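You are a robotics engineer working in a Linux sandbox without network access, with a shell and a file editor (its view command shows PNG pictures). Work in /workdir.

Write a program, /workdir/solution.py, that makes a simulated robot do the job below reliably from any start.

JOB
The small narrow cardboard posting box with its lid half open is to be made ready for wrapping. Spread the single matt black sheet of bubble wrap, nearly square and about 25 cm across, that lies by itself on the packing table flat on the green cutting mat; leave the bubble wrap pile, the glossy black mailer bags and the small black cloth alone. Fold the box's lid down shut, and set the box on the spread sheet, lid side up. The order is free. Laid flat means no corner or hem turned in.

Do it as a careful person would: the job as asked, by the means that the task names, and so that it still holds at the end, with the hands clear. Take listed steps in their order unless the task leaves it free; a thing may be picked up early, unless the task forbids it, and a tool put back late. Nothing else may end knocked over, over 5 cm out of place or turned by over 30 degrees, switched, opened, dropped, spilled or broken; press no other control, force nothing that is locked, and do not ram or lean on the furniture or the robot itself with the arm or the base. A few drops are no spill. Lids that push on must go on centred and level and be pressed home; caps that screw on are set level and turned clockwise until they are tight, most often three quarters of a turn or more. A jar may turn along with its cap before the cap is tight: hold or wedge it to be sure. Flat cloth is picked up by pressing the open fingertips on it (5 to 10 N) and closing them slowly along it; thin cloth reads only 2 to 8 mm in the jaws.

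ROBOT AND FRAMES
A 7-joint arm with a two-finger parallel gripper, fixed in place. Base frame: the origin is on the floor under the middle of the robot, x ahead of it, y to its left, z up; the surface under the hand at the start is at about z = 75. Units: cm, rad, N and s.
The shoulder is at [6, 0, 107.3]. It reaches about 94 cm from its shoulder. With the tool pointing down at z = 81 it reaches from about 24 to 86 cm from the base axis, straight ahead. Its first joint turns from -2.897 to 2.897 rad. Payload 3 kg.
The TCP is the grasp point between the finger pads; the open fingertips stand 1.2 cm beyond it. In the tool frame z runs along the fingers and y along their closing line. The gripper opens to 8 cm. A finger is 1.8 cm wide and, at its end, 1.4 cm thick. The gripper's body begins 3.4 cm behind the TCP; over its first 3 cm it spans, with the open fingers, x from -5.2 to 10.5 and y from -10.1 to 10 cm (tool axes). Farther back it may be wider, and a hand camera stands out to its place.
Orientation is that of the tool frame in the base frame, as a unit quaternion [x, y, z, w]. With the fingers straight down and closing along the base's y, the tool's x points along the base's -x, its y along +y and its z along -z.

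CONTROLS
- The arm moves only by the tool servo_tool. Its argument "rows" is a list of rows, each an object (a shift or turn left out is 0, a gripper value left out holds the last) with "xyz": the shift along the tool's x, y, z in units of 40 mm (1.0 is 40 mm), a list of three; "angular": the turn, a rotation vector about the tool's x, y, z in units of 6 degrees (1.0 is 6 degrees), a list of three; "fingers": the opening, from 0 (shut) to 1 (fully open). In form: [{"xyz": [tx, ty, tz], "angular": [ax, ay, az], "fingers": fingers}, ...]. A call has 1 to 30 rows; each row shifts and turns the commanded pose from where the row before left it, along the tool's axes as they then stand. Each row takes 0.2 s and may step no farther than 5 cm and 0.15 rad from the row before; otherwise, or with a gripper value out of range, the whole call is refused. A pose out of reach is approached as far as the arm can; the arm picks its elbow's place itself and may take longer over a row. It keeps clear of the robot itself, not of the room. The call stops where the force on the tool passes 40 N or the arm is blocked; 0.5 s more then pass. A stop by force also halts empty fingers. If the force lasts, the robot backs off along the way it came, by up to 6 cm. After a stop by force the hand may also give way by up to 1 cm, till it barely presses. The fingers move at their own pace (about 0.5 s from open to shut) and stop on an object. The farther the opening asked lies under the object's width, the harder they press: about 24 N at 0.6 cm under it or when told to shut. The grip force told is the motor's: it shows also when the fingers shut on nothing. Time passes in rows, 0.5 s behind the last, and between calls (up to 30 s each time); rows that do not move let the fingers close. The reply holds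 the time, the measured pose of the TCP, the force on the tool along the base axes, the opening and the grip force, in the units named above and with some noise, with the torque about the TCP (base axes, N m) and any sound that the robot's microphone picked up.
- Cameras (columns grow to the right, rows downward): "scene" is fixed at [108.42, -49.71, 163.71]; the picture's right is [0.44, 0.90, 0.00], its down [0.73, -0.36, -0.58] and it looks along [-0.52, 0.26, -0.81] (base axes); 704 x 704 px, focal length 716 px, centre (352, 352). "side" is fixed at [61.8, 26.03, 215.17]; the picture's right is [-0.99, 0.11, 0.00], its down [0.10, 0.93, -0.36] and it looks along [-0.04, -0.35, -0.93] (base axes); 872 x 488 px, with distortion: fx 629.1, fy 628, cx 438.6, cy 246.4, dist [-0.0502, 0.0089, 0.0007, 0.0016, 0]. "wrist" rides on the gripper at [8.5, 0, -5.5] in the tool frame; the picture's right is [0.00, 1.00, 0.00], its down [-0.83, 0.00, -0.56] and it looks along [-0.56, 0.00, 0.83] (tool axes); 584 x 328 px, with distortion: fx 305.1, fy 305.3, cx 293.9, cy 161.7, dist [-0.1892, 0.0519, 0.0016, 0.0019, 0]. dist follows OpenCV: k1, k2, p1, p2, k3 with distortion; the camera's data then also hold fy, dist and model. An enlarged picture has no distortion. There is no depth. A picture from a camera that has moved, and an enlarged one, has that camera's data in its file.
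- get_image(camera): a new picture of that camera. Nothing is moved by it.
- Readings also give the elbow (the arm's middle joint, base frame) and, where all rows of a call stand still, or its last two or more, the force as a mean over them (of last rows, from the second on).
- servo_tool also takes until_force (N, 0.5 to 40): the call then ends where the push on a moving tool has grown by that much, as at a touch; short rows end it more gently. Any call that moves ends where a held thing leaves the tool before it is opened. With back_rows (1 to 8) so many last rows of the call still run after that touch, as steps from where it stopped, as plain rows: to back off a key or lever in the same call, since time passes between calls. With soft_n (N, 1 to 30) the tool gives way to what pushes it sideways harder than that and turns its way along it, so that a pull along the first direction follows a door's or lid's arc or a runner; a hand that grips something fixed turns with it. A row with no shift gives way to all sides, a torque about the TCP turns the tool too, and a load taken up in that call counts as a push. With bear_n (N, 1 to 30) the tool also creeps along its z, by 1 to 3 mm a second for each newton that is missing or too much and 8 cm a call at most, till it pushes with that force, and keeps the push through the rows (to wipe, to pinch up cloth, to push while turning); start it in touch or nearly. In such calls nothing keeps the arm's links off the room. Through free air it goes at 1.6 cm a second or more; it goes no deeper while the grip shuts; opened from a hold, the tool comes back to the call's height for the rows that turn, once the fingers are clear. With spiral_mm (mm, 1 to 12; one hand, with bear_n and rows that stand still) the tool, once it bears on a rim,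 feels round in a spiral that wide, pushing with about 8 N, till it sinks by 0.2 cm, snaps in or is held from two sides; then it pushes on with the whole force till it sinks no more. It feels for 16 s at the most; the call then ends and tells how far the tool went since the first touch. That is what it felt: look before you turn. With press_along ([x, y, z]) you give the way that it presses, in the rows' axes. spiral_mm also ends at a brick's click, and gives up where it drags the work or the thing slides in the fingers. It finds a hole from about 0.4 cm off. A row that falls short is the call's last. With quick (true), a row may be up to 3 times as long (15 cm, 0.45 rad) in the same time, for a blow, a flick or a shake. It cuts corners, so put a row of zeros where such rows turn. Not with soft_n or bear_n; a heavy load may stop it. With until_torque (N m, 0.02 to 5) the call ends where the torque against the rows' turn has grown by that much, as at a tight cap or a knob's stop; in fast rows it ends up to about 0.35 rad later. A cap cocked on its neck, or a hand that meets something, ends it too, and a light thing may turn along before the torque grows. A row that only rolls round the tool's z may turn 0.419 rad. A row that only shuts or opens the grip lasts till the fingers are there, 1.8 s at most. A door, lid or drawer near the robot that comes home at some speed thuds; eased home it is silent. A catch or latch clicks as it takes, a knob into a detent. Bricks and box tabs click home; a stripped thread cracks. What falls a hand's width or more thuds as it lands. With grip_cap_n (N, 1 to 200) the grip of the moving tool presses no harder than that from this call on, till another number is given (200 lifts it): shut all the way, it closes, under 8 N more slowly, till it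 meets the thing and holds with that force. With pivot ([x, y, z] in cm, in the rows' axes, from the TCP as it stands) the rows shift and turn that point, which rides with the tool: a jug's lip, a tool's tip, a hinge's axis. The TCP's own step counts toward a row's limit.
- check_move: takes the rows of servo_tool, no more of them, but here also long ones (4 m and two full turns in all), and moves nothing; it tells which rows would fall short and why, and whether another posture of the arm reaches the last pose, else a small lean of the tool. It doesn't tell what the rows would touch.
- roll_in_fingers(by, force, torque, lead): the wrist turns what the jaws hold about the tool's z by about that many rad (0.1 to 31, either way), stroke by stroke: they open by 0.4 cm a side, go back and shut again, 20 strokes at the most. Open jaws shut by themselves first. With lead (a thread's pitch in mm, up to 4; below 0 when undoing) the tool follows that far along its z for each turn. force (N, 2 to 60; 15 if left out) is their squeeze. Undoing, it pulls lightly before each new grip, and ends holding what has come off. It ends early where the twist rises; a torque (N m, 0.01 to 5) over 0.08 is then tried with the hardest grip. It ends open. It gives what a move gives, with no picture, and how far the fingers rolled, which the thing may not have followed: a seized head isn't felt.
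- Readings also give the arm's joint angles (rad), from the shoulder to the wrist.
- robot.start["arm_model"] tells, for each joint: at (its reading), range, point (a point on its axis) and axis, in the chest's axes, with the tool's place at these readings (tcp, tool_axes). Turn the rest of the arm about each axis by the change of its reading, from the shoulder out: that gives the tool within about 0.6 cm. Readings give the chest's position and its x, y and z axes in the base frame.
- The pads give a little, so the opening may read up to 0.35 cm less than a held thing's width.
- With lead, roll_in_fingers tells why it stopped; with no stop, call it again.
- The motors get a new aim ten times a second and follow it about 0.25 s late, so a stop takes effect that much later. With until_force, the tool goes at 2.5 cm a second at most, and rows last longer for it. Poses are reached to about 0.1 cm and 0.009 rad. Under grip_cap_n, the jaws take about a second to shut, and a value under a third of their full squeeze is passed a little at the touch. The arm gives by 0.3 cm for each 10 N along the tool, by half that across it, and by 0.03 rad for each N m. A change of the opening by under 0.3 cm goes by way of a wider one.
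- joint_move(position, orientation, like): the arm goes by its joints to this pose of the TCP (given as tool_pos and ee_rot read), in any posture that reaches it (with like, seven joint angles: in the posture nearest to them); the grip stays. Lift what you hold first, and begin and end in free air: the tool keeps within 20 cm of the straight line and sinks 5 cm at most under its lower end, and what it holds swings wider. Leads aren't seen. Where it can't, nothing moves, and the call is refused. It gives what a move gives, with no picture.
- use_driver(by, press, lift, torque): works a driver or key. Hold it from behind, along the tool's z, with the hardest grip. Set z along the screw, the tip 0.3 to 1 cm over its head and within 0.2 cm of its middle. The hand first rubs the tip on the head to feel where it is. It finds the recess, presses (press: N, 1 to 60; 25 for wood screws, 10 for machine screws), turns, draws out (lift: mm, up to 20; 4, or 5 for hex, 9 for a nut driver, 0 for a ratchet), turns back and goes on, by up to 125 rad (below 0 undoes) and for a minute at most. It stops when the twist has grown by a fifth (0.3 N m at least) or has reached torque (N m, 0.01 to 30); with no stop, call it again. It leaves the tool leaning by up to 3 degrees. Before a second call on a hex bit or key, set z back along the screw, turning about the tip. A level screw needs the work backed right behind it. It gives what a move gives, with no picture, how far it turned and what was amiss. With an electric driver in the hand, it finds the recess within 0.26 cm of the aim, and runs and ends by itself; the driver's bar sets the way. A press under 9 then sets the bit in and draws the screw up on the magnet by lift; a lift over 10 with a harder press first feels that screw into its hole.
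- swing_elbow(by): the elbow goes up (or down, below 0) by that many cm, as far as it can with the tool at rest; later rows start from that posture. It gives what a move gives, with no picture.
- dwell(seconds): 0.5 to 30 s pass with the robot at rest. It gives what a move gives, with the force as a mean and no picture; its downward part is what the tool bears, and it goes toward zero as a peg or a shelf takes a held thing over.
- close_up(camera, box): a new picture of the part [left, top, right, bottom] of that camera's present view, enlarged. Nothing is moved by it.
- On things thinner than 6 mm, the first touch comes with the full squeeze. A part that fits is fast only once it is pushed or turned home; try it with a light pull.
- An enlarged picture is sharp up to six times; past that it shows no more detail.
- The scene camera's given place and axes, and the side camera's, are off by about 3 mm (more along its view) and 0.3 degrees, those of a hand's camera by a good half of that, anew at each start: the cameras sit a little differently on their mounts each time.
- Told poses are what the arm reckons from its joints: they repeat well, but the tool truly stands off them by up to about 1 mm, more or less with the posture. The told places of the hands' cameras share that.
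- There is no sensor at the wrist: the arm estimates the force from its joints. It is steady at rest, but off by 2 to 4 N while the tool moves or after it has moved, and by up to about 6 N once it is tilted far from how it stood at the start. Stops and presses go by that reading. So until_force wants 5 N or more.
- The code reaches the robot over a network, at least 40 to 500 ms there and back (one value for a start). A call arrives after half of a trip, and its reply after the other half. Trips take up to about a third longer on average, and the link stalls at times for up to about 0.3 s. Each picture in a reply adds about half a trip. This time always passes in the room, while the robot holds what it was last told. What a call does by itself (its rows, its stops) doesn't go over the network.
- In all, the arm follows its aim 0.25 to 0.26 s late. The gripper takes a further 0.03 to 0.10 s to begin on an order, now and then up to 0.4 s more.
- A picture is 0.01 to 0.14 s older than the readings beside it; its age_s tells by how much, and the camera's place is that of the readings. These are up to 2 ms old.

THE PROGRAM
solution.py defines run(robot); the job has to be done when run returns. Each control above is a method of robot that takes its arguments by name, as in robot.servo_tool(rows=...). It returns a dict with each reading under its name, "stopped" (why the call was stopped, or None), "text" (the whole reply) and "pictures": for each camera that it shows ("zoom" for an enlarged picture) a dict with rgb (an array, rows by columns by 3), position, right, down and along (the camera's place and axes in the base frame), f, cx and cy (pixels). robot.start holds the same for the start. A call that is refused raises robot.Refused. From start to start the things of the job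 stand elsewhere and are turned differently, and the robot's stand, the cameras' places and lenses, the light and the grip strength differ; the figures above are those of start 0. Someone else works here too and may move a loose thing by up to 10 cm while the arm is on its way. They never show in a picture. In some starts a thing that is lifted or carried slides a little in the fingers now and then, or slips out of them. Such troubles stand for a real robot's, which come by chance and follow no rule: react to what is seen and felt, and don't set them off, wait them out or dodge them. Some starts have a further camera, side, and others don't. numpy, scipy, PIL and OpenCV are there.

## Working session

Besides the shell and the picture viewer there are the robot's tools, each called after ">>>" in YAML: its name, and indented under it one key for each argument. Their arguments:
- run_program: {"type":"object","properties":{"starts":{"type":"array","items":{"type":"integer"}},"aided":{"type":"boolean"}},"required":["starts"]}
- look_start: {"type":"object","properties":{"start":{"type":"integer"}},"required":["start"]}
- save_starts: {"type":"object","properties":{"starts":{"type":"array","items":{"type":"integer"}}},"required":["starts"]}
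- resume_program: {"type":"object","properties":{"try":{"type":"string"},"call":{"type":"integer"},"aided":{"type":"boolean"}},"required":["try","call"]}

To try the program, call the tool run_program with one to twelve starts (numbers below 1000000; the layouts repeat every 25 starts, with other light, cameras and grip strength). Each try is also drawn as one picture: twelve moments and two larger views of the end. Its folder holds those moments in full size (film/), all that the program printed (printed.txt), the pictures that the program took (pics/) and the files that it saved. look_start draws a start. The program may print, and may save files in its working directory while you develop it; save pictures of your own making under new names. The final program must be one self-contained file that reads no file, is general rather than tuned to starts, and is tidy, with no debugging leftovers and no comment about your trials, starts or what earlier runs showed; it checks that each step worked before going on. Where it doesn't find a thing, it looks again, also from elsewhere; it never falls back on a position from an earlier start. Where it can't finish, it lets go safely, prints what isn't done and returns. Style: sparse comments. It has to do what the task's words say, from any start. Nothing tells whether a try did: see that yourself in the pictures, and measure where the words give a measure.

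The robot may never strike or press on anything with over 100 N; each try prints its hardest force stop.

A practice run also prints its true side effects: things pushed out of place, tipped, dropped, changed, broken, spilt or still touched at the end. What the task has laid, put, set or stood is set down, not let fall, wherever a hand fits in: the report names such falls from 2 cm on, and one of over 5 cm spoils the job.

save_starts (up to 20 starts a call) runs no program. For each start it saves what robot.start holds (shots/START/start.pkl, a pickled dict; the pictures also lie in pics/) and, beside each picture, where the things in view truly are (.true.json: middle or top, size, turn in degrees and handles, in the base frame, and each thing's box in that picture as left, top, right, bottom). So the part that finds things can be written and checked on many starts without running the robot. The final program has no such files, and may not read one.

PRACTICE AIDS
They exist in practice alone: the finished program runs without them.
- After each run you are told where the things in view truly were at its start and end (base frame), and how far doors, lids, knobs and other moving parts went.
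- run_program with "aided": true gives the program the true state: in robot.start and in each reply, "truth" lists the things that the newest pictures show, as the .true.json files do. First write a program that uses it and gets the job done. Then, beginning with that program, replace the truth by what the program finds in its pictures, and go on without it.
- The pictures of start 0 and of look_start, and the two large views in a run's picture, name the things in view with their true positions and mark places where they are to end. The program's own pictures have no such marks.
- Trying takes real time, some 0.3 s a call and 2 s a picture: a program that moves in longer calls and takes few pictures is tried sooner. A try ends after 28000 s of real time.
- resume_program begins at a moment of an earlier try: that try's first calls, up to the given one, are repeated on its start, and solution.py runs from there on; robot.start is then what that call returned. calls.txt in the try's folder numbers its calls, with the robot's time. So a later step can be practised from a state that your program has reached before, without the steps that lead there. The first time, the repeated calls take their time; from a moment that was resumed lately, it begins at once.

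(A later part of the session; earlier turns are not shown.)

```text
truly, parts that move: posting box lid turns from 90 (shut) to 0 (open) degrees: 45.6 at the start, 45.6 to 90 on the way, 90 at the end; lid ear turns from 0 (shut) to 90 (open) degrees: 90 at the start, 90 to 90 on the way, 90 at the end; corner tab turns from 0 (shut) to 90 (open) degrees: 90 at the start, 90 to 90 on the way, 90 at the end; box near end wall turns from 0 (shut) to 90 (open) degrees: 90 at the start, 90 to 90 on the way, 90 at the end; corner tab turns from 0 (shut) to 90 (open) degrees: 90 at the start, 90 to 90 on the way, 90 at the end; tuck flap turns from 0 (shut) to 105 (open) degrees: 90 at the start, 90 to 105 on the way, 104.9 at the end; box back wall turns from 0 (shut) to 90 (open) degrees: 90 at the start, 71.9 to 90 on the way, 90 at the end; lid ear turns from 0 (shut) to 90 (open) degrees: 90 at the start, 90 to 90 on the way, 90 at the end

start 209: the program ran to its end; ended at 177 s after 109 calls; force stops 0; side effects: none; picture: runs/040_start209/film.png
truly, at the start (base frame, cm): bubble wrap sheet middle [41.0, 11.0, 75.2], its own corners [[53.7, 22.0, 75.2], [28.7, 22.5, 75.2], [28.3, 0.0, 75.2], [53.3, -0.5, 75.2]], 100% lying open; cutting mat top [77.0, -22.0, 75.2], turned 180.0 degrees; posting box lid middle [63.8, -1.0, 80.7], turned to 45.6 degrees (shut 90.0, open 0.0); posting box middle [63.4, -1.8, 75.1], turned -114.0 degrees; lid ear middle [56.1, 1.3, 79.4], turned to 90.0 degrees (shut 0.0, open 90.0); corner tab middle [56.5, 2.7, 76.9], turned to 90.0 degrees (shut 0.0, open 90.0); box near end wall middle [55.7, 1.5, 76.6], turned to 90.0 degrees (shut 0.0, open 90.0); corner tab middle [55.4, 0.2, 76.9], turned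 to 90.0 degrees (shut 0.0, open 90.0); tuck flap middle [62.6, -3.6, 81.7], turned to 90.0 degrees (shut 0.0, open 105.0); box back wall middle [64.6, 0.9, 76.9], turned to 90.0 degrees (shut 0.0, open 90.0); box front wall middle [62.3, -4.5, 76.8], turned to 90.0 degrees (shut 0.0, open 90.0); lid ear middle [70.7, -5.1, 79.4], turned to 90.0 degrees (shut 0.0, open 90.0)
truly, at the end (base frame, cm): bubble wrap sheet middle [75.8, -21.8, 75.4], its own corners [[88.2, -10.4, 75.4], [63.2, -10.7, 75.4], [63.5, -33.2, 75.4], [88.4, -32.9, 75.4]], 100% lying open; cutting mat top [77.0, -22.0, 75.2], turned 180.0 degrees; posting box lid middle [76.2, -22.0, 79.3], turned to 90.0 degrees (shut 90.0, open 0.0); posting box middle [76.1, -22.0, 75.7], turned -179.0 degrees; tuck flap middle [73.8, -22.0, 78.1], turned to 104.9 degrees (shut 0.0, open 105.0); box front wall middle [73.2, -22.0, 77.4], turned to 90.0 degrees (shut 0.0, open 90.0); box back wall middle [79.1, -21.9, 77.5], turned to 90.0 degrees (shut 0.0, open 90.0); lid ear middle [76.3, -14.0, 77.7], turned to 90.0 degrees (shut 0.0, open 90.0); box far end wall middle [76.2, -30.4, 77.2], turned to 90.0 degrees (shut 0.0, open 90.0); box near end wall middle [76.0, -13.6, 77.2], turned to 90.0 degrees (shut 0.0, open 90.0); cutting mat middle [73.5, -25.9, 75.1], turned 180.0 degrees; grey rectangular glasses middle [73.1, -36.8, 76.8], turned -180.0 degrees; right stock box flap middle [64.0, -46.7, 84.1], turned to -3.0 degrees (shut 90.0, open 0.0); right temple arm middle [73.7, -37.3, 76.3], turned to 87.7 degrees (shut 88.0, open 0.0); left temple arm middle [72.7, -37.3, 75.7], turned to 85.0 degrees (shut 85.0, open 0.0); narrow black sunglasses middle [73.1, -41.0, 76.8], turned -180.0 degrees
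truly, parts that move: posting box lid turns from 90 (shut) to 0 (open) degrees: 45.6 at the start, 45.6 to 90 on the way, 90 at the end; lid ear turns from 0 (shut) to 90 (open) degrees: 90 at the start, 90 to 90 on the way, 90 at the end; corner tab turns from 0 (shut) to 90 (open) degrees: 90 at the start, 90 to 90 on the way, 90 at the end; box near end wall turns from 0 (shut) to 90 (open) degrees: 90 at the start, 90 to 90 on the way, 90 at the end; corner tab turns from 0 (shut) to 90 (open) degrees: 90 at the start, 90 to 90 on the way, 90 at the end; tuck flap turns from 0 (shut) to 105 (open) degrees: 90 at the start, 90 to 105 on the way, 104.9 at the end; box back wall turns from 0 (shut) to 90 (open) degrees: 90 at the start, 81.6 to 90 on the way, 90 at the end; box front wall turns from 0 (shut) to 90 (open) degrees: 90 at the start, 90 to 90 on the way, 90 at the end

start 210: the program ran to its end; ended at 226 s after 125 calls; force stops 0; side effects: none; picture: runs/040_start210/film.png
truly, at the start (base frame, cm): bubble wrap sheet middle [41.0, 11.0, 75.2], its own corners [[53.7, 22.0, 75.2], [28.7, 22.5, 75.2], [28.3, 0.0, 75.2], [53.3, -0.5, 75.2]], 100% lying open; cutting mat top [77.0, -22.0, 75.2], turned 180.0 degrees; posting box lid middle [72.9, 4.7, 80.7], turned to 45.6 degrees (shut 90.0, open 0.0); posting box middle [72.6, 3.8, 75.1], turned -112.0 degrees; clear plastic bag middle [48.2, -25.1, 76.1], its own corners [[47.5, -14.0, 76.1], [39.5, -18.2, 76.5], [49.1, -36.7, 76.1], [57.2, -32.5, 76.2]], 100% lying open; clear plastic bag middle [48.5, -21.3, 75.8], its own corners [[50.9, -10.4, 75.9], [42.0, -12.3, 76.2], [46.2, -32.8, 75.3], [55.2, -30.9, 75.9]], 100% lying open; clear plastic bag middle [48.7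, -21.6, 75.5], its own corners [[49.2, -10.4, 75.4], [40.8, -13.8, 76.4], [48.2, -33.2, 75.3], [56.7, -30.0, 75.9]], 100% lying open; clear plastic bag middle [51.3, -21.1, 75.3], its own corners [[54.8, -10.5, 75.5], [45.7, -11.4, 75.1], [47.8, -32.3, 75.1], [57.0, -31.4, 75.5]], 100% lying open; black mailer pile middle [35.5, -21.0, 75.8], turned 173.0 degrees; black mailer bag middle [29.7, -21.0, 77.0], its own corners [[39.4, -6.9, 77.0], [25.2, -4.4, 77.1], [19.8, -35.9, 77.0], [34.0, -38.4, 77.1]], 100% lying open; black mailer bag middle [29.7, -20.6, 76.7], its own corners [[38.8, -6.0, 76.7], [24.4, -4.3, 76.7], [20.6, -36.0, 76.7], [34.9, -37.8, 76.8]], 100% lying open; brown rectangular glasses middle [55.8, -36.8, 76.8], turned -180.0 degrees; right temple arm middle [56.4, -37.3, 76.3], turned to 87.7 degrees (shut 88.0, open 0.0); left temple arm middle [55.4, -37.3, 75.7], turned to 85.0 degrees (shut 85.0, open 0.0); pink square glasses middle [55.8, -41.6, 76.8], turned -180.0 degrees; right temple arm middle [56.4, -42.3, 76.2], turned to 87.7 degrees (shut 88.0, open 0.0)
truly, at the end (base frame, cm): bubble wrap sheet middle [75.7, -21.9, 75.4], its own corners [[88.2, -10.6, 75.4], [63.2, -10.7, 75.4], [63.3, -33.1, 75.4], [88.3, -33.1, 75.4]], 100% lying open; cutting mat top [77.0, -22.0, 75.2], turned 180.0 degrees; posting box lid middle [76.0, -21.4, 79.4], turned to 90.0 degrees (shut 90.0, open 0.0); posting box middle [76.0, -21.4, 75.8], turned -180.0 degrees; tuck flap middle [73.5, -21.4, 78.1], turned to 104.9 degrees (shut 0.0, open 105.0); box front wall middle [73.0, -21.4, 77.4], turned to 90.0 degrees (shut 0.0, open 90.0); box back wall middle [78.9, -21.4, 77.6], turned to 90.0 degrees (shut 0.0, open 90.0); box far end wall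 middle [76.0, -29.8, 77.2], turned to 90.0 degrees (shut 0.0, open 90.0); box near end wall middle [75.9, -13.0, 77.3], turned to 90.0 degrees (shut 0.0, open 90.0); cutting mat middle [73.5, -25.9, 75.1], turned 180.0 degrees; grey rectangular glasses middle [73.1, -36.8, 76.8], turned -180.0 degrees; right stock box flap middle [64.0, -46.7, 84.1], turned to -3.0 degrees (shut 90.0, open 0.0); right temple arm middle [73.7, -37.3, 76.3], turned to 87.6 degrees (shut 88.0, open 0.0); left temple arm middle [72.7, -37.3, 75.7], turned to 85.0 degrees (shut 85.0, open 0.0); narrow black sunglasses middle [73.1, -41.0, 76.8], turned -180.0 degrees; brown rectangular glasses middle [55.8, -36.8, 76.8], turned -180.0 degrees
truly, parts that move: posting box lid turns from 90 (shut) to 0 (open) degrees: 45.6 at the start, 45.6 to 90 on the way, 90 at the end; right temple arm turns from 88 (shut) to 0 (open) degrees: 87.7 at the start, 87.7 to 87.7 on the way, 87.7 at the end; left temple arm turns from 85 (shut) to 0 (open) degrees: 85 at the start, 85 to 85 on the way, 85 at the end; right temple arm turns from 88 (shut) to 0 (open) degrees: 87.7 at the start, 87.7 to 87.7 on the way, 87.7 at the end; lid ear turns from 0 (shut) to 90 (open) degrees: 90 at the start, 90 to 90 on the way, 90 at the end; corner tab turns from 0 (shut) to 90 (open) degrees: 90 at the start, 90 to 90 on the way, 90 at the end; tuck flap turns from 0 (shut) to 105 (open) degrees: 90 at the start, 90 to 105 on the way, 104.9 at the end; lid ear turns from 0 (shut) to 90 (open) degrees: 90 at the start, 90 to 90 on the way, 90 at the end

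start 211: the program ran to its end; ended at 172 s after 109 calls; force stops 0; side effects: none; picture: runs/040_start211/film.png
truly, at the start (base frame, cm): bubble wrap sheet middle [41.0, 11.0, 75.2], its own corners [[53.7, 22.0, 75.2], [28.7, 22.5, 75.2], [28.3, 0.0, 75.2], [53.3, -0.5, 75.2]], 100% lying open; cutting mat top [77.0, -22.0, 75.2], turned -180.0 degrees; posting box lid middle [68.7, 1.4, 80.7], turned to 45.6 degrees (shut 90.0, open 0.0); posting box middle [68.2, 0.6, 75.1], turned -124.0 degrees; lid ear middle [61.5, 4.9, 79.4], turned to 90.0 degrees (shut 0.0, open 90.0); corner tab middle [60.6, 4.0, 76.9], turned to 90.0 degrees (shut 0.0, open 90.0); box near end wall middle [61.2, 5.3, 76.6], turned to 90.0 degrees (shut 0.0, open 90.0); corner tab middle [62.1, 6.3, 76.9], turned to 90.0 degrees (shut 0.0, open 90.0); tuck flap middle [67.1, -1.1, 81.7], turned to 90.0 degrees (shut 0.0, open 105.0); box front wall middle [66.5, -1.9, 76.8], turned to 90.0 degrees (shut 0.0, open 90.0); box back wall middle [69.8, 3.1, 76.9], turned to 90.0 degrees (shut 0.0, open 90.0); lid ear middle [74.7, -3.9, 79.4], turned to 90.0 degrees (shut 0.0, open 90.0); clear plastic bag middle [48.5, -21.3, 75.8], its own corners [[50.9, -10.3, 75.9], [42.0, -12.3, 76.2], [46.2, -32.7, 75.3], [55.2, -30.9, 75.9]], 100% lying open; corner tab middle [74.2, -5.1, 76.9], turned to 90.0 degrees (shut 0.0, open 90.0); clear plastic bag middle [48.7, -21.5, 75.5], its own corners [[49.2, -10.4, 75.4], [40.8, -13.8, 76.4], [48.2, -33.2, 75.3], [56.8, -30.0, 75.9]], 100% lying open; corner tab middle [75.7, -2.8, 76.9], turned to 90.0 degrees (shut 0.0, open 90.0)
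truly, at the end (base frame, cm): bubble wrap sheet middle [75.6, -21.6, 75.4], its own corners [[88.0, -10.3, 75.4], [63.0, -10.5, 75.4], [63.2, -33.0, 75.4], [88.2, -32.8, 75.4]], 100% lying open; cutting mat top [77.0, -22.0, 75.2], turned 180.0 degrees; posting box lid middle [75.9, -21.7, 79.3], turned to 90.0 degrees (shut 90.0, open 0.0); posting box middle [75.8, -21.7, 75.7], turned -179.0 degrees; tuck flap middle [73.4, -21.7, 78.1], turned to 104.9 degrees (shut 0.0, open 105.0); box front wall middle [72.8, -21.7, 77.4], turned to 90.0 degrees (shut 0.0, open 90.0); box back wall middle [78.7, -21.7, 77.5], turned to 90.0 degrees (shut 0.0, open 90.0); box far end wall middle [75.8, -30.1, 77.2], turned to 90.0 degrees (shut 0.0, open 90.0); cutting mat middle [73.5, -25.9, 75.1], turned 180.0 degrees; grey rectangular glasses middle [73.1, -36.8, 76.8], turned -180.0 degrees; right stock box flap middle [64.1, -46.7, 84.1], turned to -3.0 degrees (shut 90.0, open 0.0); right temple arm middle [73.7, -37.3, 76.3], turned to 87.7 degrees (shut 88.0, open 0.0); left temple arm middle [72.7, -37.3, 75.7], turned to 85.0 degrees (shut 85.0, open 0.0); narrow black sunglasses middle [73.1, -41.0, 76.8], turned -180.0 degrees; brown rectangular glasses middle [55.8, -36.8, 76.8], turned -180.0 degrees; third stock box flap middle [80.4, -47.1, 83.6], turned to 2.0 degrees (shut 90.0, open 0.0)
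truly, parts that move: posting box lid turns from 90 (shut) to 0 (open) degrees: 45.6 at the start, 45.6 to 90 on the way, 90 at the end; lid ear turns from 0 (shut) to 90 (open) degrees: 90 at the start, 90 to 90 on the way, 90 at the end; corner tab turns from 0 (shut) to 90 (open) degrees: 90 at the start, 90 to 90 on the way, 90 at the end; box near end wall turns from 0 (shut) to 90 (open) degrees: 90 at the start, 90 to 90 on the way, 90 at the end; corner tab turns from 0 (shut) to 90 (open) degrees: 90 at the start, 90 to 90 on the way, 90 at the end; tuck flap turns from 0 (shut) to 105 (open) degrees: 90 at the start, 90 to 105 on the way, 104.9 at the end; box front wall turns from 0 (shut) to 90 (open) degrees: 90 at the start, 90 to 90 on the way, 90 at the end; box back wall turns from 0 (shut) to 90 (open) degrees: 90 at the start, 75.8 to 90 on the way, 90 at the end
```

```bash
cd /workdir && md5sum solution.py dev/final_b.py && ls runs | tail -20 && ls runs/040_start206 && cat runs/040_start206/printed.txt && cat runs/040_start206/calls.txt | head -140
```

```text
63367649eaf2a1636b7fe6e4209612b5  solution.py
63367649eaf2a1636b7fe6e4209612b5  dev/final_b.py
038_start122
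038_start171
038_start194
038_start38
038_start70
038_start73
039_start171
039_start73
040_start200
040_start201
040_start202
040_start203
040_start204
040_start205
040_start206
040_start207
040_start208
040_start209
040_start210
040_start211
calls.txt
film
film.png
pics
printed.txt
solution.py
1 1.8 s servo_tool
2 1.9 s get_image
3 4.2 s servo_tool
4 4.3 s get_image
5 8.6 s servo_tool
6 8.7 s get_image
7 10.3 s servo_tool
8 10.5 s get_image
9 12.6 s servo_tool
10 12.7 s get_image
11 16.4 s servo_tool
12 16.4 s get_image
13 17.4 s servo_tool
14 19.6 s servo_tool
15 21.4 s servo_tool
16 22.4 s servo_tool
17 23.8 s servo_tool
18 25.1 s servo_tool
19 26.9 s servo_tool
20 27.0 s get_image
21 28.6 s servo_tool
22 35.2 s servo_tool
23 36.2 s servo_tool
24 38.1 s servo_tool
25 39.3 s servo_tool
26 40.5 s servo_tool
27 40.6 s get_image
28 42.1 s servo_tool
29 42.2 s get_image
30 44.3 s servo_tool
31 44.4 s get_image
32 48.6 s servo_tool
33 48.8 s get_image
34 50.9 s servo_tool
35 51.0 s get_image
36 54.9 s servo_tool
37 57.3 s servo_tool
38 59.2 s servo_tool
39 69.4 s servo_tool
40 73.0 s servo_tool
41 78.4 s servo_tool
42 80.0 s servo_tool
43 83.2 s servo_tool
44 84.8 s servo_tool
45 88.2 s servo_tool
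46 89.2 s servo_tool
47 90.4 s servo_tool
48 94.2 s servo_tool
49 94.3 s get_image
50 98.3 s servo_tool
51 100.7 s servo_tool
52 102.3 s servo_tool
53 103.3 s servo_tool
54 104.8 s servo_tool
55 106.0 s servo_tool
56 109.5 s servo_tool
57 109.7 s get_image
58 112.7 s servo_tool
59 112.8 s get_image
60 114.4 s servo_tool
61 114.6 s get_image
62 116.6 s servo_tool
63 116.8 s get_image
64 119.7 s servo_tool
65 119.8 s get_image
66 122.9 s servo_tool
67 126.1 s servo_tool
68 126.2 s get_image
69 128.6 s servo_tool
70 130.1 s servo_tool
71 131.7 s servo_tool
72 132.7 s servo_tool
73 132.8 s get_image
74 134.5 s servo_tool
75 134.7 s get_image
76 136.9 s servo_tool
77 137.0 s get_image
78 140.6 s servo_tool
79 140.7 s get_image
80 143.8 s servo_tool
81 147.0 s servo_tool
82 147.1 s get_image
83 148.7 s servo_tool
84 148.8 s get_image
85 150.5 s servo_tool
86 150.7 s get_image
87 152.4 s servo_tool
88 152.5 s get_image
89 154.2 s servo_tool
90 154.3 s get_image
91 156.1 s servo_tool
92 156.2 s get_image
93 157.9 s servo_tool
94 158.0 s get_image
95 159.8 s servo_tool
96 159.9 s get_image
97 161.6 s servo_tool
98 161.7 s get_image
99 163.4 s servo_tool
100 163.5 s get_image
101 167.1 s servo_tool
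102 168.5 s servo_tool
103 170.6 s servo_tool
104 171.6 s servo_tool
105 171.7 s get_image
106 173.7 s servo_tool
107 173.8 s get_image
108 176.4 s servo_tool
109 176.6 s get_image
110 180.0 s servo_tool
111 180.1 s get_image
112 181.9 s servo_tool
113 182.1 s get_image
114 184.3 s servo_tool
115 184.4 s get_image
116 188.7 s servo_tool
117 193.7 s servo_tool
118 195.0 s servo_tool
119 196.1 s servo_tool
120 197.2 s servo_tool
121 197.3 s get_image
122 199.7 s servo_tool
123 199.8 s get_image
124 202.3 s servo_tool
125 202.4 s get_image
126 207.3 s servo_tool
127 207.4 s get_image
```

```bash
cd /workdir && cat solution.py
```

```text
"""Shut the posting box, spread the bubble wrap sheet on the mat and set the box on it."""
from dataclasses import dataclass
from itertools import chain

import cv2
import numpy as np
from scipy.ndimage import map_coordinates
from scipy.optimize import minimize
from scipy.spatial.transform import Rotation

# Lengths are in cm; heights are taken from the table top.
TABLE = 75.0
UP = np.array([0.0, 0.0, 1.0])
DOWN = np.diag([-1.0, 1.0, -1.0])
CAMERA = np.array([8.5, 0.0, -5.5])
OPEN, PINCHED = 8.0, 0.15
HALF_OPEN, TUCKED = 0.4, 1.15
SHEET = np.array([25.0, 22.5])
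BOX = np.array([16.9, 6.2])
WALL, HINGE, LID, FLAP = 3.55, np.array([-2.95, 3.75]), 5.75, 2.75
GRIP, CARRY, LEG = 2.0, 5.9, 4.5
MOST_SHOTS = 150
CELL = 0.5
GRID = np.stack(np.meshgrid(np.arange(10, 110, CELL), np.arange(-55, 50, CELL)), -1)
RADIUS = np.linalg.norm(GRID, axis=-1)
LOOKOUTS = [(42, 7), (70, -8), (70, 14), (44, -18), (78, -26), (44, 26)]
# Camera stances: height, distance behind the place looked at, and the hand's tilt.
HIGH, OVER, LOW = (46, 10, -0.4), (38, 13.5, -0.2), (21, 10.2, -0.2)
TOP, SIDE = (24, 10, -0.15), (30, 9.7, -0.15)


def axes(yaw):
    return np.array([[np.cos(yaw), np.sin(yaw)], [-np.sin(yaw), np.cos(yaw)]])


def wrap(angle, period=np.pi):
    return (angle + period / 2) % period - period / 2


def at(xy, height):
    xy = np.asarray(xy, float)
    return np.concatenate([xy, np.full(xy.shape[:-1] + (1,), TABLE + height)], -1)


def above(value, limit, width):
    return np.clip(0.5 + (value - limit) / width, 0, 1)


@dataclass
class Patch:
    """A rectangle lying on the table."""
    centre: np.ndarray
    yaw: float
    size: np.ndarray

    def corners(self):
        return at(self.centre + np.array([[1, 1], [-1, 1], [-1, -1], [1, -1]]) * self.size / 2 @ axes(self.yaw), 0.2)

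    def crosswise(self):
        return Patch(self.centre, wrap(self.yaw + np.pi / 2), self.size[::-1])

    def distance(self, xy):
        return (np.abs((xy - self.centre) @ axes(self.yaw).T) - self.size / 2).max(-1)

    def near(self, other, distance, angle):
        return np.linalg.norm(self.centre - other.centre) < distance and abs(wrap(self.yaw - other.yaw)) < angle


@dataclass
class Box:
    """The posting box: facing points to its front wall, lid is the lid's rise, flap the tuck flap's bend."""
    centre: np.ndarray
    facing: float
    lid: float
    flap: float
    base: float

    @property
    def front(self):
        return np.append(axes(self.facing)[0], 0)

    @property
    def footprint(self):
        return Patch(self.centre, wrap(self.facing + np.pi / 2), BOX)

    def corners(self):
        rim = HINGE + LID * axes(self.lid)[0]
        tip = rim + FLAP * axes(self.lid - self.flap)[0]
        end, side = BOX / 2
        half = np.array([[-side, end, 0], [side, end, 0], [-side, end - 0.1, HINGE[1]], [side, end, WALL],
                         [rim[0], end - 0.15, rim[1]], [tip[0], end - 1.7, tip[1]]])
        local = np.vstack([half, half * [1, -1, 1]])
        return np.column_stack([self.centre + local[:, :2] @ axes(self.facing), TABLE + self.base + local[:, 2]])


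def colours(rgb, blur):
    """Brightness and the red and blue tints of each pixel."""
    red, green, blue = cv2.split(cv2.GaussianBlur(rgb.astype(np.float32), (0, 0), blur) + 2)
    return green, np.log(red / green), np.log(blue / green)


def table_colour(pictures):
    """The commonest dark grey, which is the table top's."""
    level, red, blue = np.concatenate([np.reshape(colours(p["rgb"], 2), (3, -1)) for p in pictures], 1)
    dark = (level > 25) & (level < 110) & (np.abs(red) < 0.25) & (np.abs(blue) < 0.25)
    counts, reds, blues = np.histogram2d(red[dark], blue[dark], 100, [[-0.25, 0.25]] * 2)
    i, j = np.unravel_index(cv2.GaussianBlur(counts, (0, 0), 1.2).argmax(), counts.shape)
    near = dark & (np.hypot(red - reds[i], blue - blues[j]) < 0.025)
    return [float(np.median(channel[near])) for channel in (level, red, blue)]


class View:
    """A hand camera picture, with layers that tell how like each material its pixels are."""

    def __init__(self, picture, hiding, grey):
        self.camera = picture
        self.seen = 1 - np.max([self.mask(body) for body in hiding], 0)
        level, red, blue = colours(picture["rgb"], 0.6)
        # Highlights lose their colour.
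        pale = above(level, 170, 50)
        level, red, blue = level / grey[0], red - grey[1], blue - grey[2]
        tan = above(red - blue, 0.22 - 0.15 * pale, 0.12) * above(red, 0.02 - 0.12 * pale, 0.06)
        tan *= above(-red, -0.3, 0.08)
        card = np.maximum(tan * (0.65 + 0.35 * above(level, 1.3, 0.6)), 0.5 * above(-level, -0.4, 0.2))
        level, red, blue = colours(picture["rgb"], 1.2)
        level, red, blue = level / grey[0], red - grey[1], blue - grey[2]
        green = above(-red - blue, 0.24, 0.12) * above(-red, 0.12, 0.1) * above(level, 0.55, 0.3)
        dark = (1 - green) * above(blue - red, -0.12, 0.1) * above(-level, -1.8, 0.4)
        # The sheet is faintly greener than the table, in warm light and in cool.
        sheet = dark * above(cv2.GaussianBlur(-red - 0.8 * blue, (0, 0), 2), 0.025, 0.045)
        table = (dark - sheet) * above(level, 0.55, 0.2)
        bare = np.minimum(table + green + above(red, 0.3, 0.08), 1)
        self.layers = {"tan": tan, "card": card, "green": green, "dark": dark, "sheet": sheet, "table": table,
                       "seen": self.seen, "bare": bare, "ground": np.minimum(bare + dark, 1)}

    def rays(self, points):
        cam = self.camera
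        offset = points - cam["position"]
        depth = np.maximum(offset @ cam["along"], 0.5)
        return np.stack([offset @ cam["right"] / depth, offset @ cam["down"] / depth], -1)

    def pixels(self, rays):
        cam = self.camera
        x, y = np.moveaxis(np.clip(rays, -3, 3), -1, 0)
        if cam.get("dist") is not None:
            k1, k2, p1, p2, k3 = cam["dist"]
            r = x * x + y * y
            x, y = x * k + 2 * p1 * x * y + p2 * (r + 2 * x * x), y * k + p1 * (r + 2 * y * y) + 2 * p2 * x * y
        return np.stack([cam["cx"] + cam["f"] * x, cam["cy"] + cam.get("fy", cam["f"]) * y], -1)

    def outline(self, corners):
        """The silhouette of a convex body, as closely spaced pixels."""
        rays = self.rays(corners)
        order = cv2.convexHull(rays.astype(np.float32), returnPoints=False)[:, 0]
        hull = rays[np.append(order, order[0])]
        run = np.append(0, np.cumsum(np.linalg.norm(np.diff(hull, axis=0), axis=1)))
        steps = np.union1d(run, np.linspace(0, run[-1], 1000))
        return self.pixels(np.column_stack([np.interp(steps, run, axis) for axis in hull.T]))

    def mask(self, corners):
        blank = np.zeros(self.camera["rgb"].shape[:2], np.float32)
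        return cv2.fillPoly(blank, [self.outline(corners).astype(np.int32)], 1)

    def sample(self, layer, points):
        """The layer's values at a 2-D array of points, and whether each is in sight."""
        pixels = self.pixels(self.rays(points)).astype(np.float32) - 0.5
        seen = cv2.remap(self.seen, pixels, None, cv2.INTER_LINEAR)
        return cv2.remap(self.layers[layer], pixels, None, cv2.INTER_LINEAR) * seen, seen

    def mean(self, layer, patch):
        spots = np.stack(np.meshgrid(*np.linspace(-patch.size / 2, patch.size / 2, 20).T), -1)
        return self.sample(layer, at(patch.centre + spots @ axes(patch.yaw), 0.2))[0].mean()

    def contrast(self, layer, thing):
        """How much more of the layer lies inside the thing's silhouette than just round it."""
        inside = self.mask(thing.corners())
        rim = cv2.dilate(inside, np.ones((15, 15))) - inside
        inner, outer = ((self.layers[layer] * self.seen * zone).sum() / max((self.seen * zone).sum(), 1)
                        for zone in (inside, rim))
        return inner - outer


def plan(views, layer, height=0.2):
    """The layer on GRID as if seen from straight above, and where it is in sight."""
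    total, seen = np.sum([view.sample(layer, at(GRID, height)) for view in views], 0)
    return total / np.maximum(seen, 1), np.minimum(seen, 1)


def search(views, layer, around, size, gap, height, cost=0.0):
    """The rectangle most like one layer with another all round it, and a score of up to 1."""
    (inner, seen), (outer, _) = plan(views, layer, height), plan(views, around, height)
    span = np.arange(-22, 22.1, CELL)
    offsets = np.stack(np.meshgrid(span, span), -1)
    found, best = None, -np.inf
    for yaw in np.radians(np.arange(-90, 90, 7.5)):
        distance = Patch(np.zeros(2), yaw, size).distance(offsets)
        score = np.where((RADIUS > 26) & (RADIUS < 90), -1.0, -np.inf) - cost
        for value, zone, least in ((inner, distance < 0, 0.8), (outer, np.abs(distance - gap - 1) < 1, 0.6)):
            kernel = zone.astype(np.float32) / zone.sum()
            mean, share = (cv2.filter2D(a, -1, kernel, borderType=cv2.BORDER_CONSTANT) for a in (value, seen))
            score = score + mean / np.maximum(share, least)
        if score.max() > best:
            found, best = Patch(GRID.reshape(-1, 2)[score.argmax()], yaw, size), score.max()
    return found, best


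def spot_box(view):
    rough, score = search([view], "card", "ground", np.array([15, 5]), 2.5, 3.5)
    return rough if score > 0.7 else None


def spot_sheet(views):
    rough, score = search(views, "sheet", "bare", SHEET - 1, 1, 0.2)
    return rough if score > 0.45 else None


def fit(views, layer, build, guesses, scales, likely=lambda thing: 1.0):
    """The thing build(parameters) whose silhouettes cover the layer best."""
    sums = [np.pad(np.cumsum((2 * view.layers[layer] - 1) * view.seen, 1), ((1, 1), (1, 0))) for view in views]

    def loss(scaled):
        thing = build(scaled * scales)
        corners, total = thing.corners(), 0.0
        for view, rows in zip(views, sums):
            edge = view.outline(corners)
            x, y = (edge[1:] + edge[:-1]).T / 2
            total -= map_coordinates(rows, [y + 0.5, x], order=1, mode="nearest") @ np.diff(edge[:, 1])
        return total * likely(thing)

    def descend(scaled):
        for size in (1.0, 0.4):
            simplex = scaled + size * np.vstack([0 * scaled, np.eye(len(scaled))])
            scaled = minimize(loss, scaled, method="Nelder-Mead",
                              options={"initial_simplex": simplex, "xatol": 0.02, "fatol": 0.5}).x
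        return scaled

    return build(min((descend(np.asarray(guess) / scales) for guess in guesses), key=loss) * scales)


def fit_patch(view, layer, rough):
    patch = fit([view], layer, lambda p: Patch(p[:2], p[2], np.abs(p[3:])),
                [[*rough.centre, rough.yaw, *rough.size]], np.array([1, 1, 0.06, 1, 1]))
    return patch.crosswise() if patch.size[0] < patch.size[1] else patch


def fit_box(views, rough, base, felt_shut):
    """Place and shape of the box, tried both ways round; a lid that was felt shut must clearly look open."""
    def likely(box):
        return 1 - 0.03 * felt_shut * (box.lid + max(np.pi / 2 - box.flap, 0))

    guesses = [[*rough.centre, rough.yaw + side, lid, 1.5] for side in (-np.pi / 2, np.pi / 2) for lid in (0.1, 0.8)]
    return fit(views, "card", lambda p: Box(p[:2], p[2], np.clip(p[3], 0, 2.2), np.clip(p[4], 0.2, 1.85), base),
               guesses, np.array([0.7, 0.7, 0.06, 0.15, 0.2]), likely)


def track_box(view, box):
    """The place of a box whose shape is known."""
    return fit([view], "card", lambda p: Box(p[:2], p[2], box.lid, box.flap, box.base),
               [[*box.centre, box.facing]], np.array([0.7, 0.7, 0.06]))


def sag(view, box):
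    """How far the shut box is seen to hang below where it should be."""
    seen = fit([view], "tan", lambda p: Box(box.centre + p[0] * box.front[:2], box.facing, 0, box.flap, p[1]),
               [[0, box.base - 0.5]], np.array([0.2, 0.5]))
    return box.base - seen.base


class Unfinished(Exception):
    """A step that cannot be done."""


def orientation(yaw, tilt, roll):
    """Fingers down, with the hand camera facing along yaw."""
    return Rotation.from_euler("ZYX", [yaw, -tilt, roll]).as_matrix() @ DOWN


class Arm:
    def __init__(self, robot):
        self.robot = robot
        self.favoured, self.shots = 0.0, 0
        self.read(robot.start)

    def read(self, reply):
        self.position = np.array(reply["tool_pos"], float)
        self.rotation = Rotation.from_quat(reply["ee_rot"]).as_matrix()
        self.angles = Rotation.from_matrix(self.rotation @ DOWN).as_euler("ZYX") * [1, -1, 1]
        self.gap = reply["finger_gap"]
        return not reply.get("stopped")

    def servo(self, rows, **options):
        return all(self.read(self.robot.servo_tool(rows=rows[i:i + 30], **options)) for i in range(0, len(rows), 30))

    def move(self, points, angles=None, gap=None, step=4.0, turn=0.12, **options):
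        """Go through the points, turning on the way to the first; False if the arm stopped or fell short."""
        pose, rows = np.r_[self.position, self.angles], []
        rotation = self.rotation
        for point in np.atleast_2d(points):
            change = np.r_[point, self.angles if angles is None else angles] - pose
            count = int(max(np.linalg.norm(change[:3]) / step, np.abs(change[3:]).sum() / turn)) + 1
            for _ in range(count):
                pose = pose + change / count
                previous, rotation = rotation, orientation(*pose[3:])
                spin = Rotation.from_matrix(previous.T @ rotation).as_rotvec()
                rows.append({"xyz": (previous.T @ change[:3] / count / 4).tolist(),
                             "angular": (spin / np.radians(6)).tolist()})
        if gap is not None:
            rows[0]["fingers"] = gap / OPEN
        return self.servo(rows, **options) and np.linalg.norm(self.position - pose[:3]) < 1

    def fingers(self, gaps, **options):
        return self.servo([{"fingers": float(gap / OPEN)} for gap in gaps], **options)

    def rise(self, height, **options):
        if self.position[2] < TABLE + height - 1:
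            self.move(at(self.position[:2], height), **options)

    def heading(self, yaw):
        """Of the two hand headings along a line, the nearer, unless it is far from the favoured one."""
        nearer = self.angles[0] + wrap(yaw - self.angles[0])
        return nearer if abs(nearer - self.favoured) < 1.7 else self.favoured + wrap(yaw - self.favoured)

    def shot(self):
        """A hand camera picture, and the corners of the fingers that stand in it."""
        self.shots += 1
        if self.shots > MOST_SHOTS:
            raise Unfinished("the work makes no headway")
        picture = self.robot.get_image(camera="wrist")["pictures"]["wrist"]
        finger = np.array([[x, self.gap / 2 + y, z] for x in (-1.15, 1.15)
                           for y, z in ((-0.3, 1.3), (1.4, 1.3), (-0.3, -3.4), (2.6, -3.4))])
        return picture, [self.position + finger * [1, side, 1] @ self.rotation.T for side in (-1, 1)]
< truncated lines 333-366 >
...ew)
        for view in chain(self.overview[1:], self.sweep()):
            rough, score = search([view], "green", "ground", SHEET, 0, 0.2)
            mat = fit_patch(view, "green", rough)
            if score > 0.4 and np.all(mat.size > 0.85 * SHEET) and view.mean("seen", mat) > 0.75:
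                break
        else:
            raise Unfinished("the cutting mat was not found")
        yaw = wrap(mat.yaw)
        left = axes(yaw)[1]
        borders = {side: Patch(mat.centre + side * left * (mat.size[1] / 2 + 10), yaw, np.array([40, 20]))
                   for side in (-1, 1)}
        crowded = min(borders, key=lambda side: view.mean("ground", borders[side]))
        shift = max(0.0, (SHEET[1] - mat.size[1]) / 2 + 1.0)
        self.mat, self.clutter = mat, borders[crowded].corners()
        self.target = Patch(mat.centre - crowded * shift * left, yaw, SHEET)
        # With the hand facing the crowded side, its camera stands out over the free one.
        self.arm.favoured = yaw + 0.4 * crowded

    def base(self, xy):
        """The height of what a box stands on there."""
        on_sheet = self.sheet is not None and self.sheet.distance(xy) < 0
        return 0.2 * (self.mat.distance(xy) < 0) + 0.35 * on_sheet

    def find_box(self):
        """Look at the box from above and from both sides."""
        for rough in chain([self.box], map(spot_box, self.sweep())):
            for _ in range(4):
                if rough is None:
                    break
                yaw = self.arm.heading(rough.yaw)
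                views = [self.look(rough.centre, yaw, *TOP, hiding=[self.clutter])]
                aimed, rough = rough, spot_box(views[0])
                if rough is None or not rough.near(aimed, 3.5, 0.25):
                    continue
                outward = np.copysign(1, aimed.centre @ axes(yaw)[1])
                views += [self.look(aimed.centre, yaw, *SIDE, aside * outward, hiding=[self.clutter])
                          for aside in (9, -16)]
                box = fit_box(views, rough, self.base(rough.centre), self.felt_shut)
                if all(self.still_there(box, view, 1.2) for view in views):
                    self.box = box.footprint
                    return box
        raise Unfinished("the posting box was not found")

    def still_there(self, box, view, distance):
        """The box's place in a new view, or None if it has gone from where it was."""
        now = track_box(view, box)
        if view.contrast("card", now) > 0.5 and now.footprint.near(box.footprint, distance, 0.15):
            self.box = now.footprint
            return now
        return None

    def under_hand(self, box):
        """Whether the box is still below the hand; an alarm that has proved false there is not heeded again."""
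        if self.still_there(box, View(*self.arm.shot(), self.grey), 1.0):
            return True
        earlier, self.alarm = self.alarm, box.footprint
        return earlier is not None and earlier.near(self.alarm, 0.5, 0.05)

    def squeeze(self, gap):
        self.arm.fingers(np.linspace(OPEN, gap, 4)[1:], grip_cap_n=10)
        for _ in range(4):
            self.arm.fingers([gap] * 2)
            if self.arm.gap < gap + 0.3:
                return True
        return False

    def fold_flap(self, box):
        """Pinch the lid from hinge to tuck flap, so that the flap will go down inside the front wall."""
        arm, yaw = self.arm, self.arm.heading(box.footprint.yaw)
        lean = np.clip(box.lid - 0.26, 0.17, 0.49)
        forward = box.front * np.cos(lean) + UP * np.sin(lean)
        upward = UP * np.cos(lean) - box.front * np.sin(lean)
        angles = (yaw, 0, lean * np.sign(box.front[:2] @ axes(yaw)[1]))
        grasp = at(box.centre, box.base + HINGE[1]) + box.front * HINGE[0] + forward * 2.75 - upward * 0.5
        arm.move(grasp + upward * 6.5, angles, OPEN)
        if not self.under_hand(box):
            return None
        arm.move(grasp + upward * 4, angles)
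        folded = arm.move(grasp, angles, step=0.6, until_force=10) and self.squeeze(6.1)
        arm.fingers([OPEN] * 3)
        arm.move(grasp + upward * 8, angles)
        return self.still_there(box, self.look(box.centre, yaw, *TOP), 2.0) if folded else None

    def tuck_in(self, box):
        """Squeeze a front wall or flap that stands out back against the box."""
        arm, angles = self.arm, (self.arm.heading(box.footprint.yaw), 0, 0)
        grasp = at(box.centre, box.base + 3) + box.front * 0.8
        arm.move(grasp + UP * 7, angles, OPEN)
        if arm.move(grasp, angles, step=0.6, until_force=10):
            self.squeeze(5.8)
        arm.fingers([OPEN] * 3)
        arm.rise(12)

    def press_lid(self, box):
        """Follow the lid down with the shut fingertips; True if it went all the way."""
        arm, angles = self.arm, (self.arm.heading(box.footprint.yaw), 0, 0)
        arc = [at(box.centre, box.base + 5.0 + 4.3 * np.sin(rise)) + box.front * (4.3 * np.cos(rise) - 4.2)
               for rise in np.linspace(np.clip(box.lid, 0.15, 1.0), 0.05, 8)]
        arm.move(arc[0] + UP * 2, angles, 0, grip_cap_n=200)
        touched = not (arm.move(arc, angles, step=0.2, until_force=8)
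                       and arm.move(arc[-1] - UP * 1.1, angles, step=0.12, until_force=6))
        height = arm.position[2] - TABLE - box.base
        arm.rise(12)
        self.felt_shut = bool(touched and height < 5.35)
        return self.felt_shut

    def shut_lid(self):
        self.lid_shut, pressed = False, None
        for _ in range(7):
            box = self.find_box()
            if box.lid > HALF_OPEN:
                box = self.fold_flap(box)
                pressed = self.press_lid(box) if box else None
            elif box.flap < TUCKED or pressed is False:
                self.tuck_in(box)
                pressed = None
            elif pressed:
                self.lid_shut = True
                return
            else:
                pressed = self.press_lid(box)

    def box_sag(self):
        arm = self.arm
        box = Box(arm.position[:2], arm.angles[0] + np.pi / 2, 0, np.pi / 2, arm.position[2] - TABLE - GRIP)
        return sag(View(*arm.shot(), self.grey), box)

    def carry_box(self, box, goal):
        """Take the shut box by its long walls and set it down at goal; False if it slid or got away."""
        arm, yaw = self.arm, self.arm.heading(box.footprint.yaw)
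        arm.move(at(box.centre, box.base + 8), (yaw, 0, 0), OPEN)
        if not self.under_hand(box):
            return False
        held = arm.move(at(box.centre, box.base + GRIP), step=1.0, until_force=10)
        if held:
            arm.fingers([0] * 6, grip_cap_n=8)
            held = abs(arm.gap - BOX[1]) < 0.8
        if held:
            gripped = self.box_sag()
            # Short legs, so that a box that slides down cannot be dragged far.
            start, end = np.r_[box.centre, yaw], np.r_[goal.centre, arm.heading(goal.yaw)]
            legs = int(np.linalg.norm((end - start) * [1, 1, BOX[0] / 2]) / LEG) + 1
            for *xy, yaw in np.linspace(start, end, legs + 1):
                held = (arm.move(at(xy, CARRY), (yaw, 0, 0), step=1.2, turn=0.08)
                        and arm.gap > BOX[1] - 1 and self.box_sag() < gripped + 1)
                if not held:
                    break
            self.box = Patch(arm.position[:2], arm.angles[0], BOX)
            if arm.gap > BOX[1] - 1:
                arm.move(at(self.box.centre, self.base(self.box.centre) + GRIP - 0.5), step=0.3, until_force=6)
        arm.fingers([OPEN] * 3)
        arm.rise(12, step=1.5)
        return held

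    def place_box(self):
        """Set the box across the sheet's middle, where it also holds down the crease of the pinch."""
        seat, set_down = self.sheet.crosswise(), False
        for _ in range(6):
            box = self.find_box()
            if self.lid_shut and (box.lid > HALF_OPEN or box.flap < TUCKED):
                self.shut_lid()
                box = self.find_box()
            if set_down and box.footprint.near(seat, 2.0, 0.25):
                return
            set_down = self.carry_box(box, seat)

    def clear_box_away(self):
        box = self.find_box()
        room = np.minimum(self.target.distance(GRID), self.sheet.distance(GRID))
        cost = ((room < 11) | (RADIUS > 82)) + 0.01 * np.linalg.norm(GRID - box.centre, axis=-1)
        spot, score = search(self.overview, "table", "ground", BOX, 3, 0, cost)
        if score < 0.3:
            raise Unfinished("the box is in the sheet's way, and there is no room for it")
        self.carry_box(box, spot)
        self.find_box()

    def box_in_way(self):
        corners = self.box.corners()[:, :2]
        edge = np.linspace(corners, np.roll(corners, 1, 0), 10)
        return min(self.target.distance(edge).min(), self.sheet.distance(edge).min()) < 0.4

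    def find_sheet(self):
        """Look at the sheet from above; True if it lies open with all four corners out."""
        hiding = [Box(self.box.centre, self.box.yaw + np.pi / 2, 0, np.pi / 2, 0.5).corners()]
        for rough in chain([self.sheet], (spot_sheet([view]) for view in self.sweep())):
            for yaw in (0, -0.4, 0.4):
                if rough is None:
                    break
                view = self.look(rough.centre, yaw, *OVER, hiding=hiding)
                aimed, rough = rough, spot_sheet([view])
                if rough is not None and np.linalg.norm(rough.centre - aimed.centre) < 4:
                    sheet = fit_patch(view, "sheet", rough)
                    # A crease can make it look square; then it is taken to lie the way round that it did.
                    if np.ptp(sheet.size) < 1 and self.sheet and abs(wrap(sheet.yaw - self.sheet.yaw)) > np.pi / 4:
                        sheet = sheet.crosswise()
                    self.sheet = sheet
                    corners = Patch(sheet.centre, sheet.yaw, sheet.size - 4).corners()[:, :2]
                    filled = [view.mean("dark", Patch(xy, sheet.yaw, np.array([2, 2]))) for xy in corners]
                    return min(filled) > 0.6 and np.all(np.abs(sheet.size - SHEET) < [2.2, 1.6])
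        raise Unfinished("the bubble wrap sheet was not found")

    def sheet_still_there(self):
        return fit_patch(self.look(self.sheet.centre, 0, *LOW), "sheet", self.sheet).near(self.sheet, 2, 0.2)

    def touch(self, xy, yaw, gap):
        """Lower the fingertips on to the sheet; False if they meet something else first."""
        arm, angles = self.arm, (yaw, 0, 0)
        arm.move(at(xy, 7), angles, gap, step=2.5, grip_cap_n=200)
        if arm.move(at(xy, 2.6), angles, step=1.0, until_force=8):
            arm.move(at(xy, 0.8), angles, step=0.3, until_force=5.5)
        return arm.position[2] < TABLE + 3

    def pinch_spot(self):
        """The place on the sheet nearest to its middle that is clear of the box."""
        span = np.arange(-8, 8.1, CELL)
        offsets = np.stack(np.meshgrid(span, span), -1).reshape(-1, 2)
        spots = self.sheet.centre + offsets @ axes(self.sheet.yaw)
        return spots[np.argmin(np.linalg.norm(offsets, axis=1) + 3 * np.maximum(5.5 - self.box.distance(spots), 0))]

    def carry_sheet(self):
        """Pinch up the sheet's middle, carry it over, and let it open out on the mat; False if it got away."""
        arm, sheet, spot, laid = self.arm, self.sheet, self.pinch_spot(), False
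        yaw = arm.heading(sheet.crosswise().yaw)
        offset = (spot - sheet.centre) @ axes(yaw).T
        if self.touch(spot, yaw, 5.5):
            arm.fingers([5.5] * 3 + [*np.linspace(5, 0, 10), 0, 0], bear_n=7)
            # If something stands on the mat by now, the sheet goes back to where it lay.
            for place in (self.target, sheet):
                if arm.gap < PINCHED or not arm.move(at(arm.position[:2], 18), step=1.5):
                    break
                yaw = arm.heading(place.crosswise().yaw)
                spot = place.centre + offset @ axes(yaw)
                arm.move(at(spot, 18), (yaw, 0, 0), step=2.0)
                self.sheet = Patch(arm.position[:2] - offset @ axes(yaw), place.yaw, SHEET)
                if arm.gap < PINCHED or self.touch(spot, yaw, None):
                    break
            if arm.position[2] < TABLE + 3:
                laid = arm.gap > PINCHED
                arm.fingers([0, 0, *np.linspace(0.6, OPEN, 12)], bear_n=4)
        arm.fingers([OPEN] * 2)
        arm.rise(12)
        return laid

    def slide_sheet(self):
        """Move the sheet the last bit under the spread fingertips."""
        arm = self.arm
        if self.touch(self.sheet.centre, arm.heading(self.sheet.crosswise().yaw), OPEN):
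            arm.fingers([OPEN] * 2, bear_n=5)
            arm.move(np.append(self.target.centre, arm.position[2]), (arm.heading(self.target.crosswise().yaw), 0, 0),
                     step=0.25, turn=0.02, bear_n=5)
        arm.rise(12)

    def spread_sheet(self):
        slack, lifts, laid = 1, 0, True
        for turn in range(12):
            settled = (self.find_sheet() and laid) or lifts > 3
            arrived = self.sheet.near(self.target, 4, 0.3)
            if settled and self.sheet.near(self.target, 0.7 * slack, 0.04 * slack):
                return
            # A sheet that was lost on the way may lie on the box, and has to come off it first.
            if self.box_in_way() and (arrived or not lifts):
                self.clear_box_away()
            elif settled and arrived:
                self.slide_sheet()
                slack += 0.4
            elif lifts or turn > 2 or self.sheet_still_there():
                laid = self.carry_sheet()
                lifts += 1
        raise Unfinished("the sheet could not be brought to its place")

    def do(self):
        self.survey()
        self.shut_lid()
        for _ in range(3):
            if not self.sheet_spread:
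                self.spread_sheet()
            if not self.box_placed:
                self.place_box()
            self.shut_lid()
            self.sheet_spread = self.find_sheet() and self.sheet.near(self.target, 2.5, 0.15)
            self.box_placed = self.sheet_spread and self.box.near(self.sheet.crosswise(), 3.0, 0.4)
            if self.box_placed:
                return

    def let_go(self):
        arm = self.arm
        if PINCHED < arm.gap < OPEN - 1:
            arm.move(at(arm.position[:2], 1.0), step=0.5, until_force=6)
        arm.fingers([OPEN] * 3)
        arm.rise(20)


def run(robot):
    job = Job(robot)
    try:
        job.do()
    except (Unfinished, robot.Refused) as reason:
        print("Stopped:", reason)
        job.let_go()
    for done, what in ((job.lid_shut, "the lid is not shut"),
                       (job.sheet_spread, "the sheet is not spread on the mat"),
                       (job.box_placed, "the box is not on the sheet")):
        if not done:
            print("Not done:", what)
```

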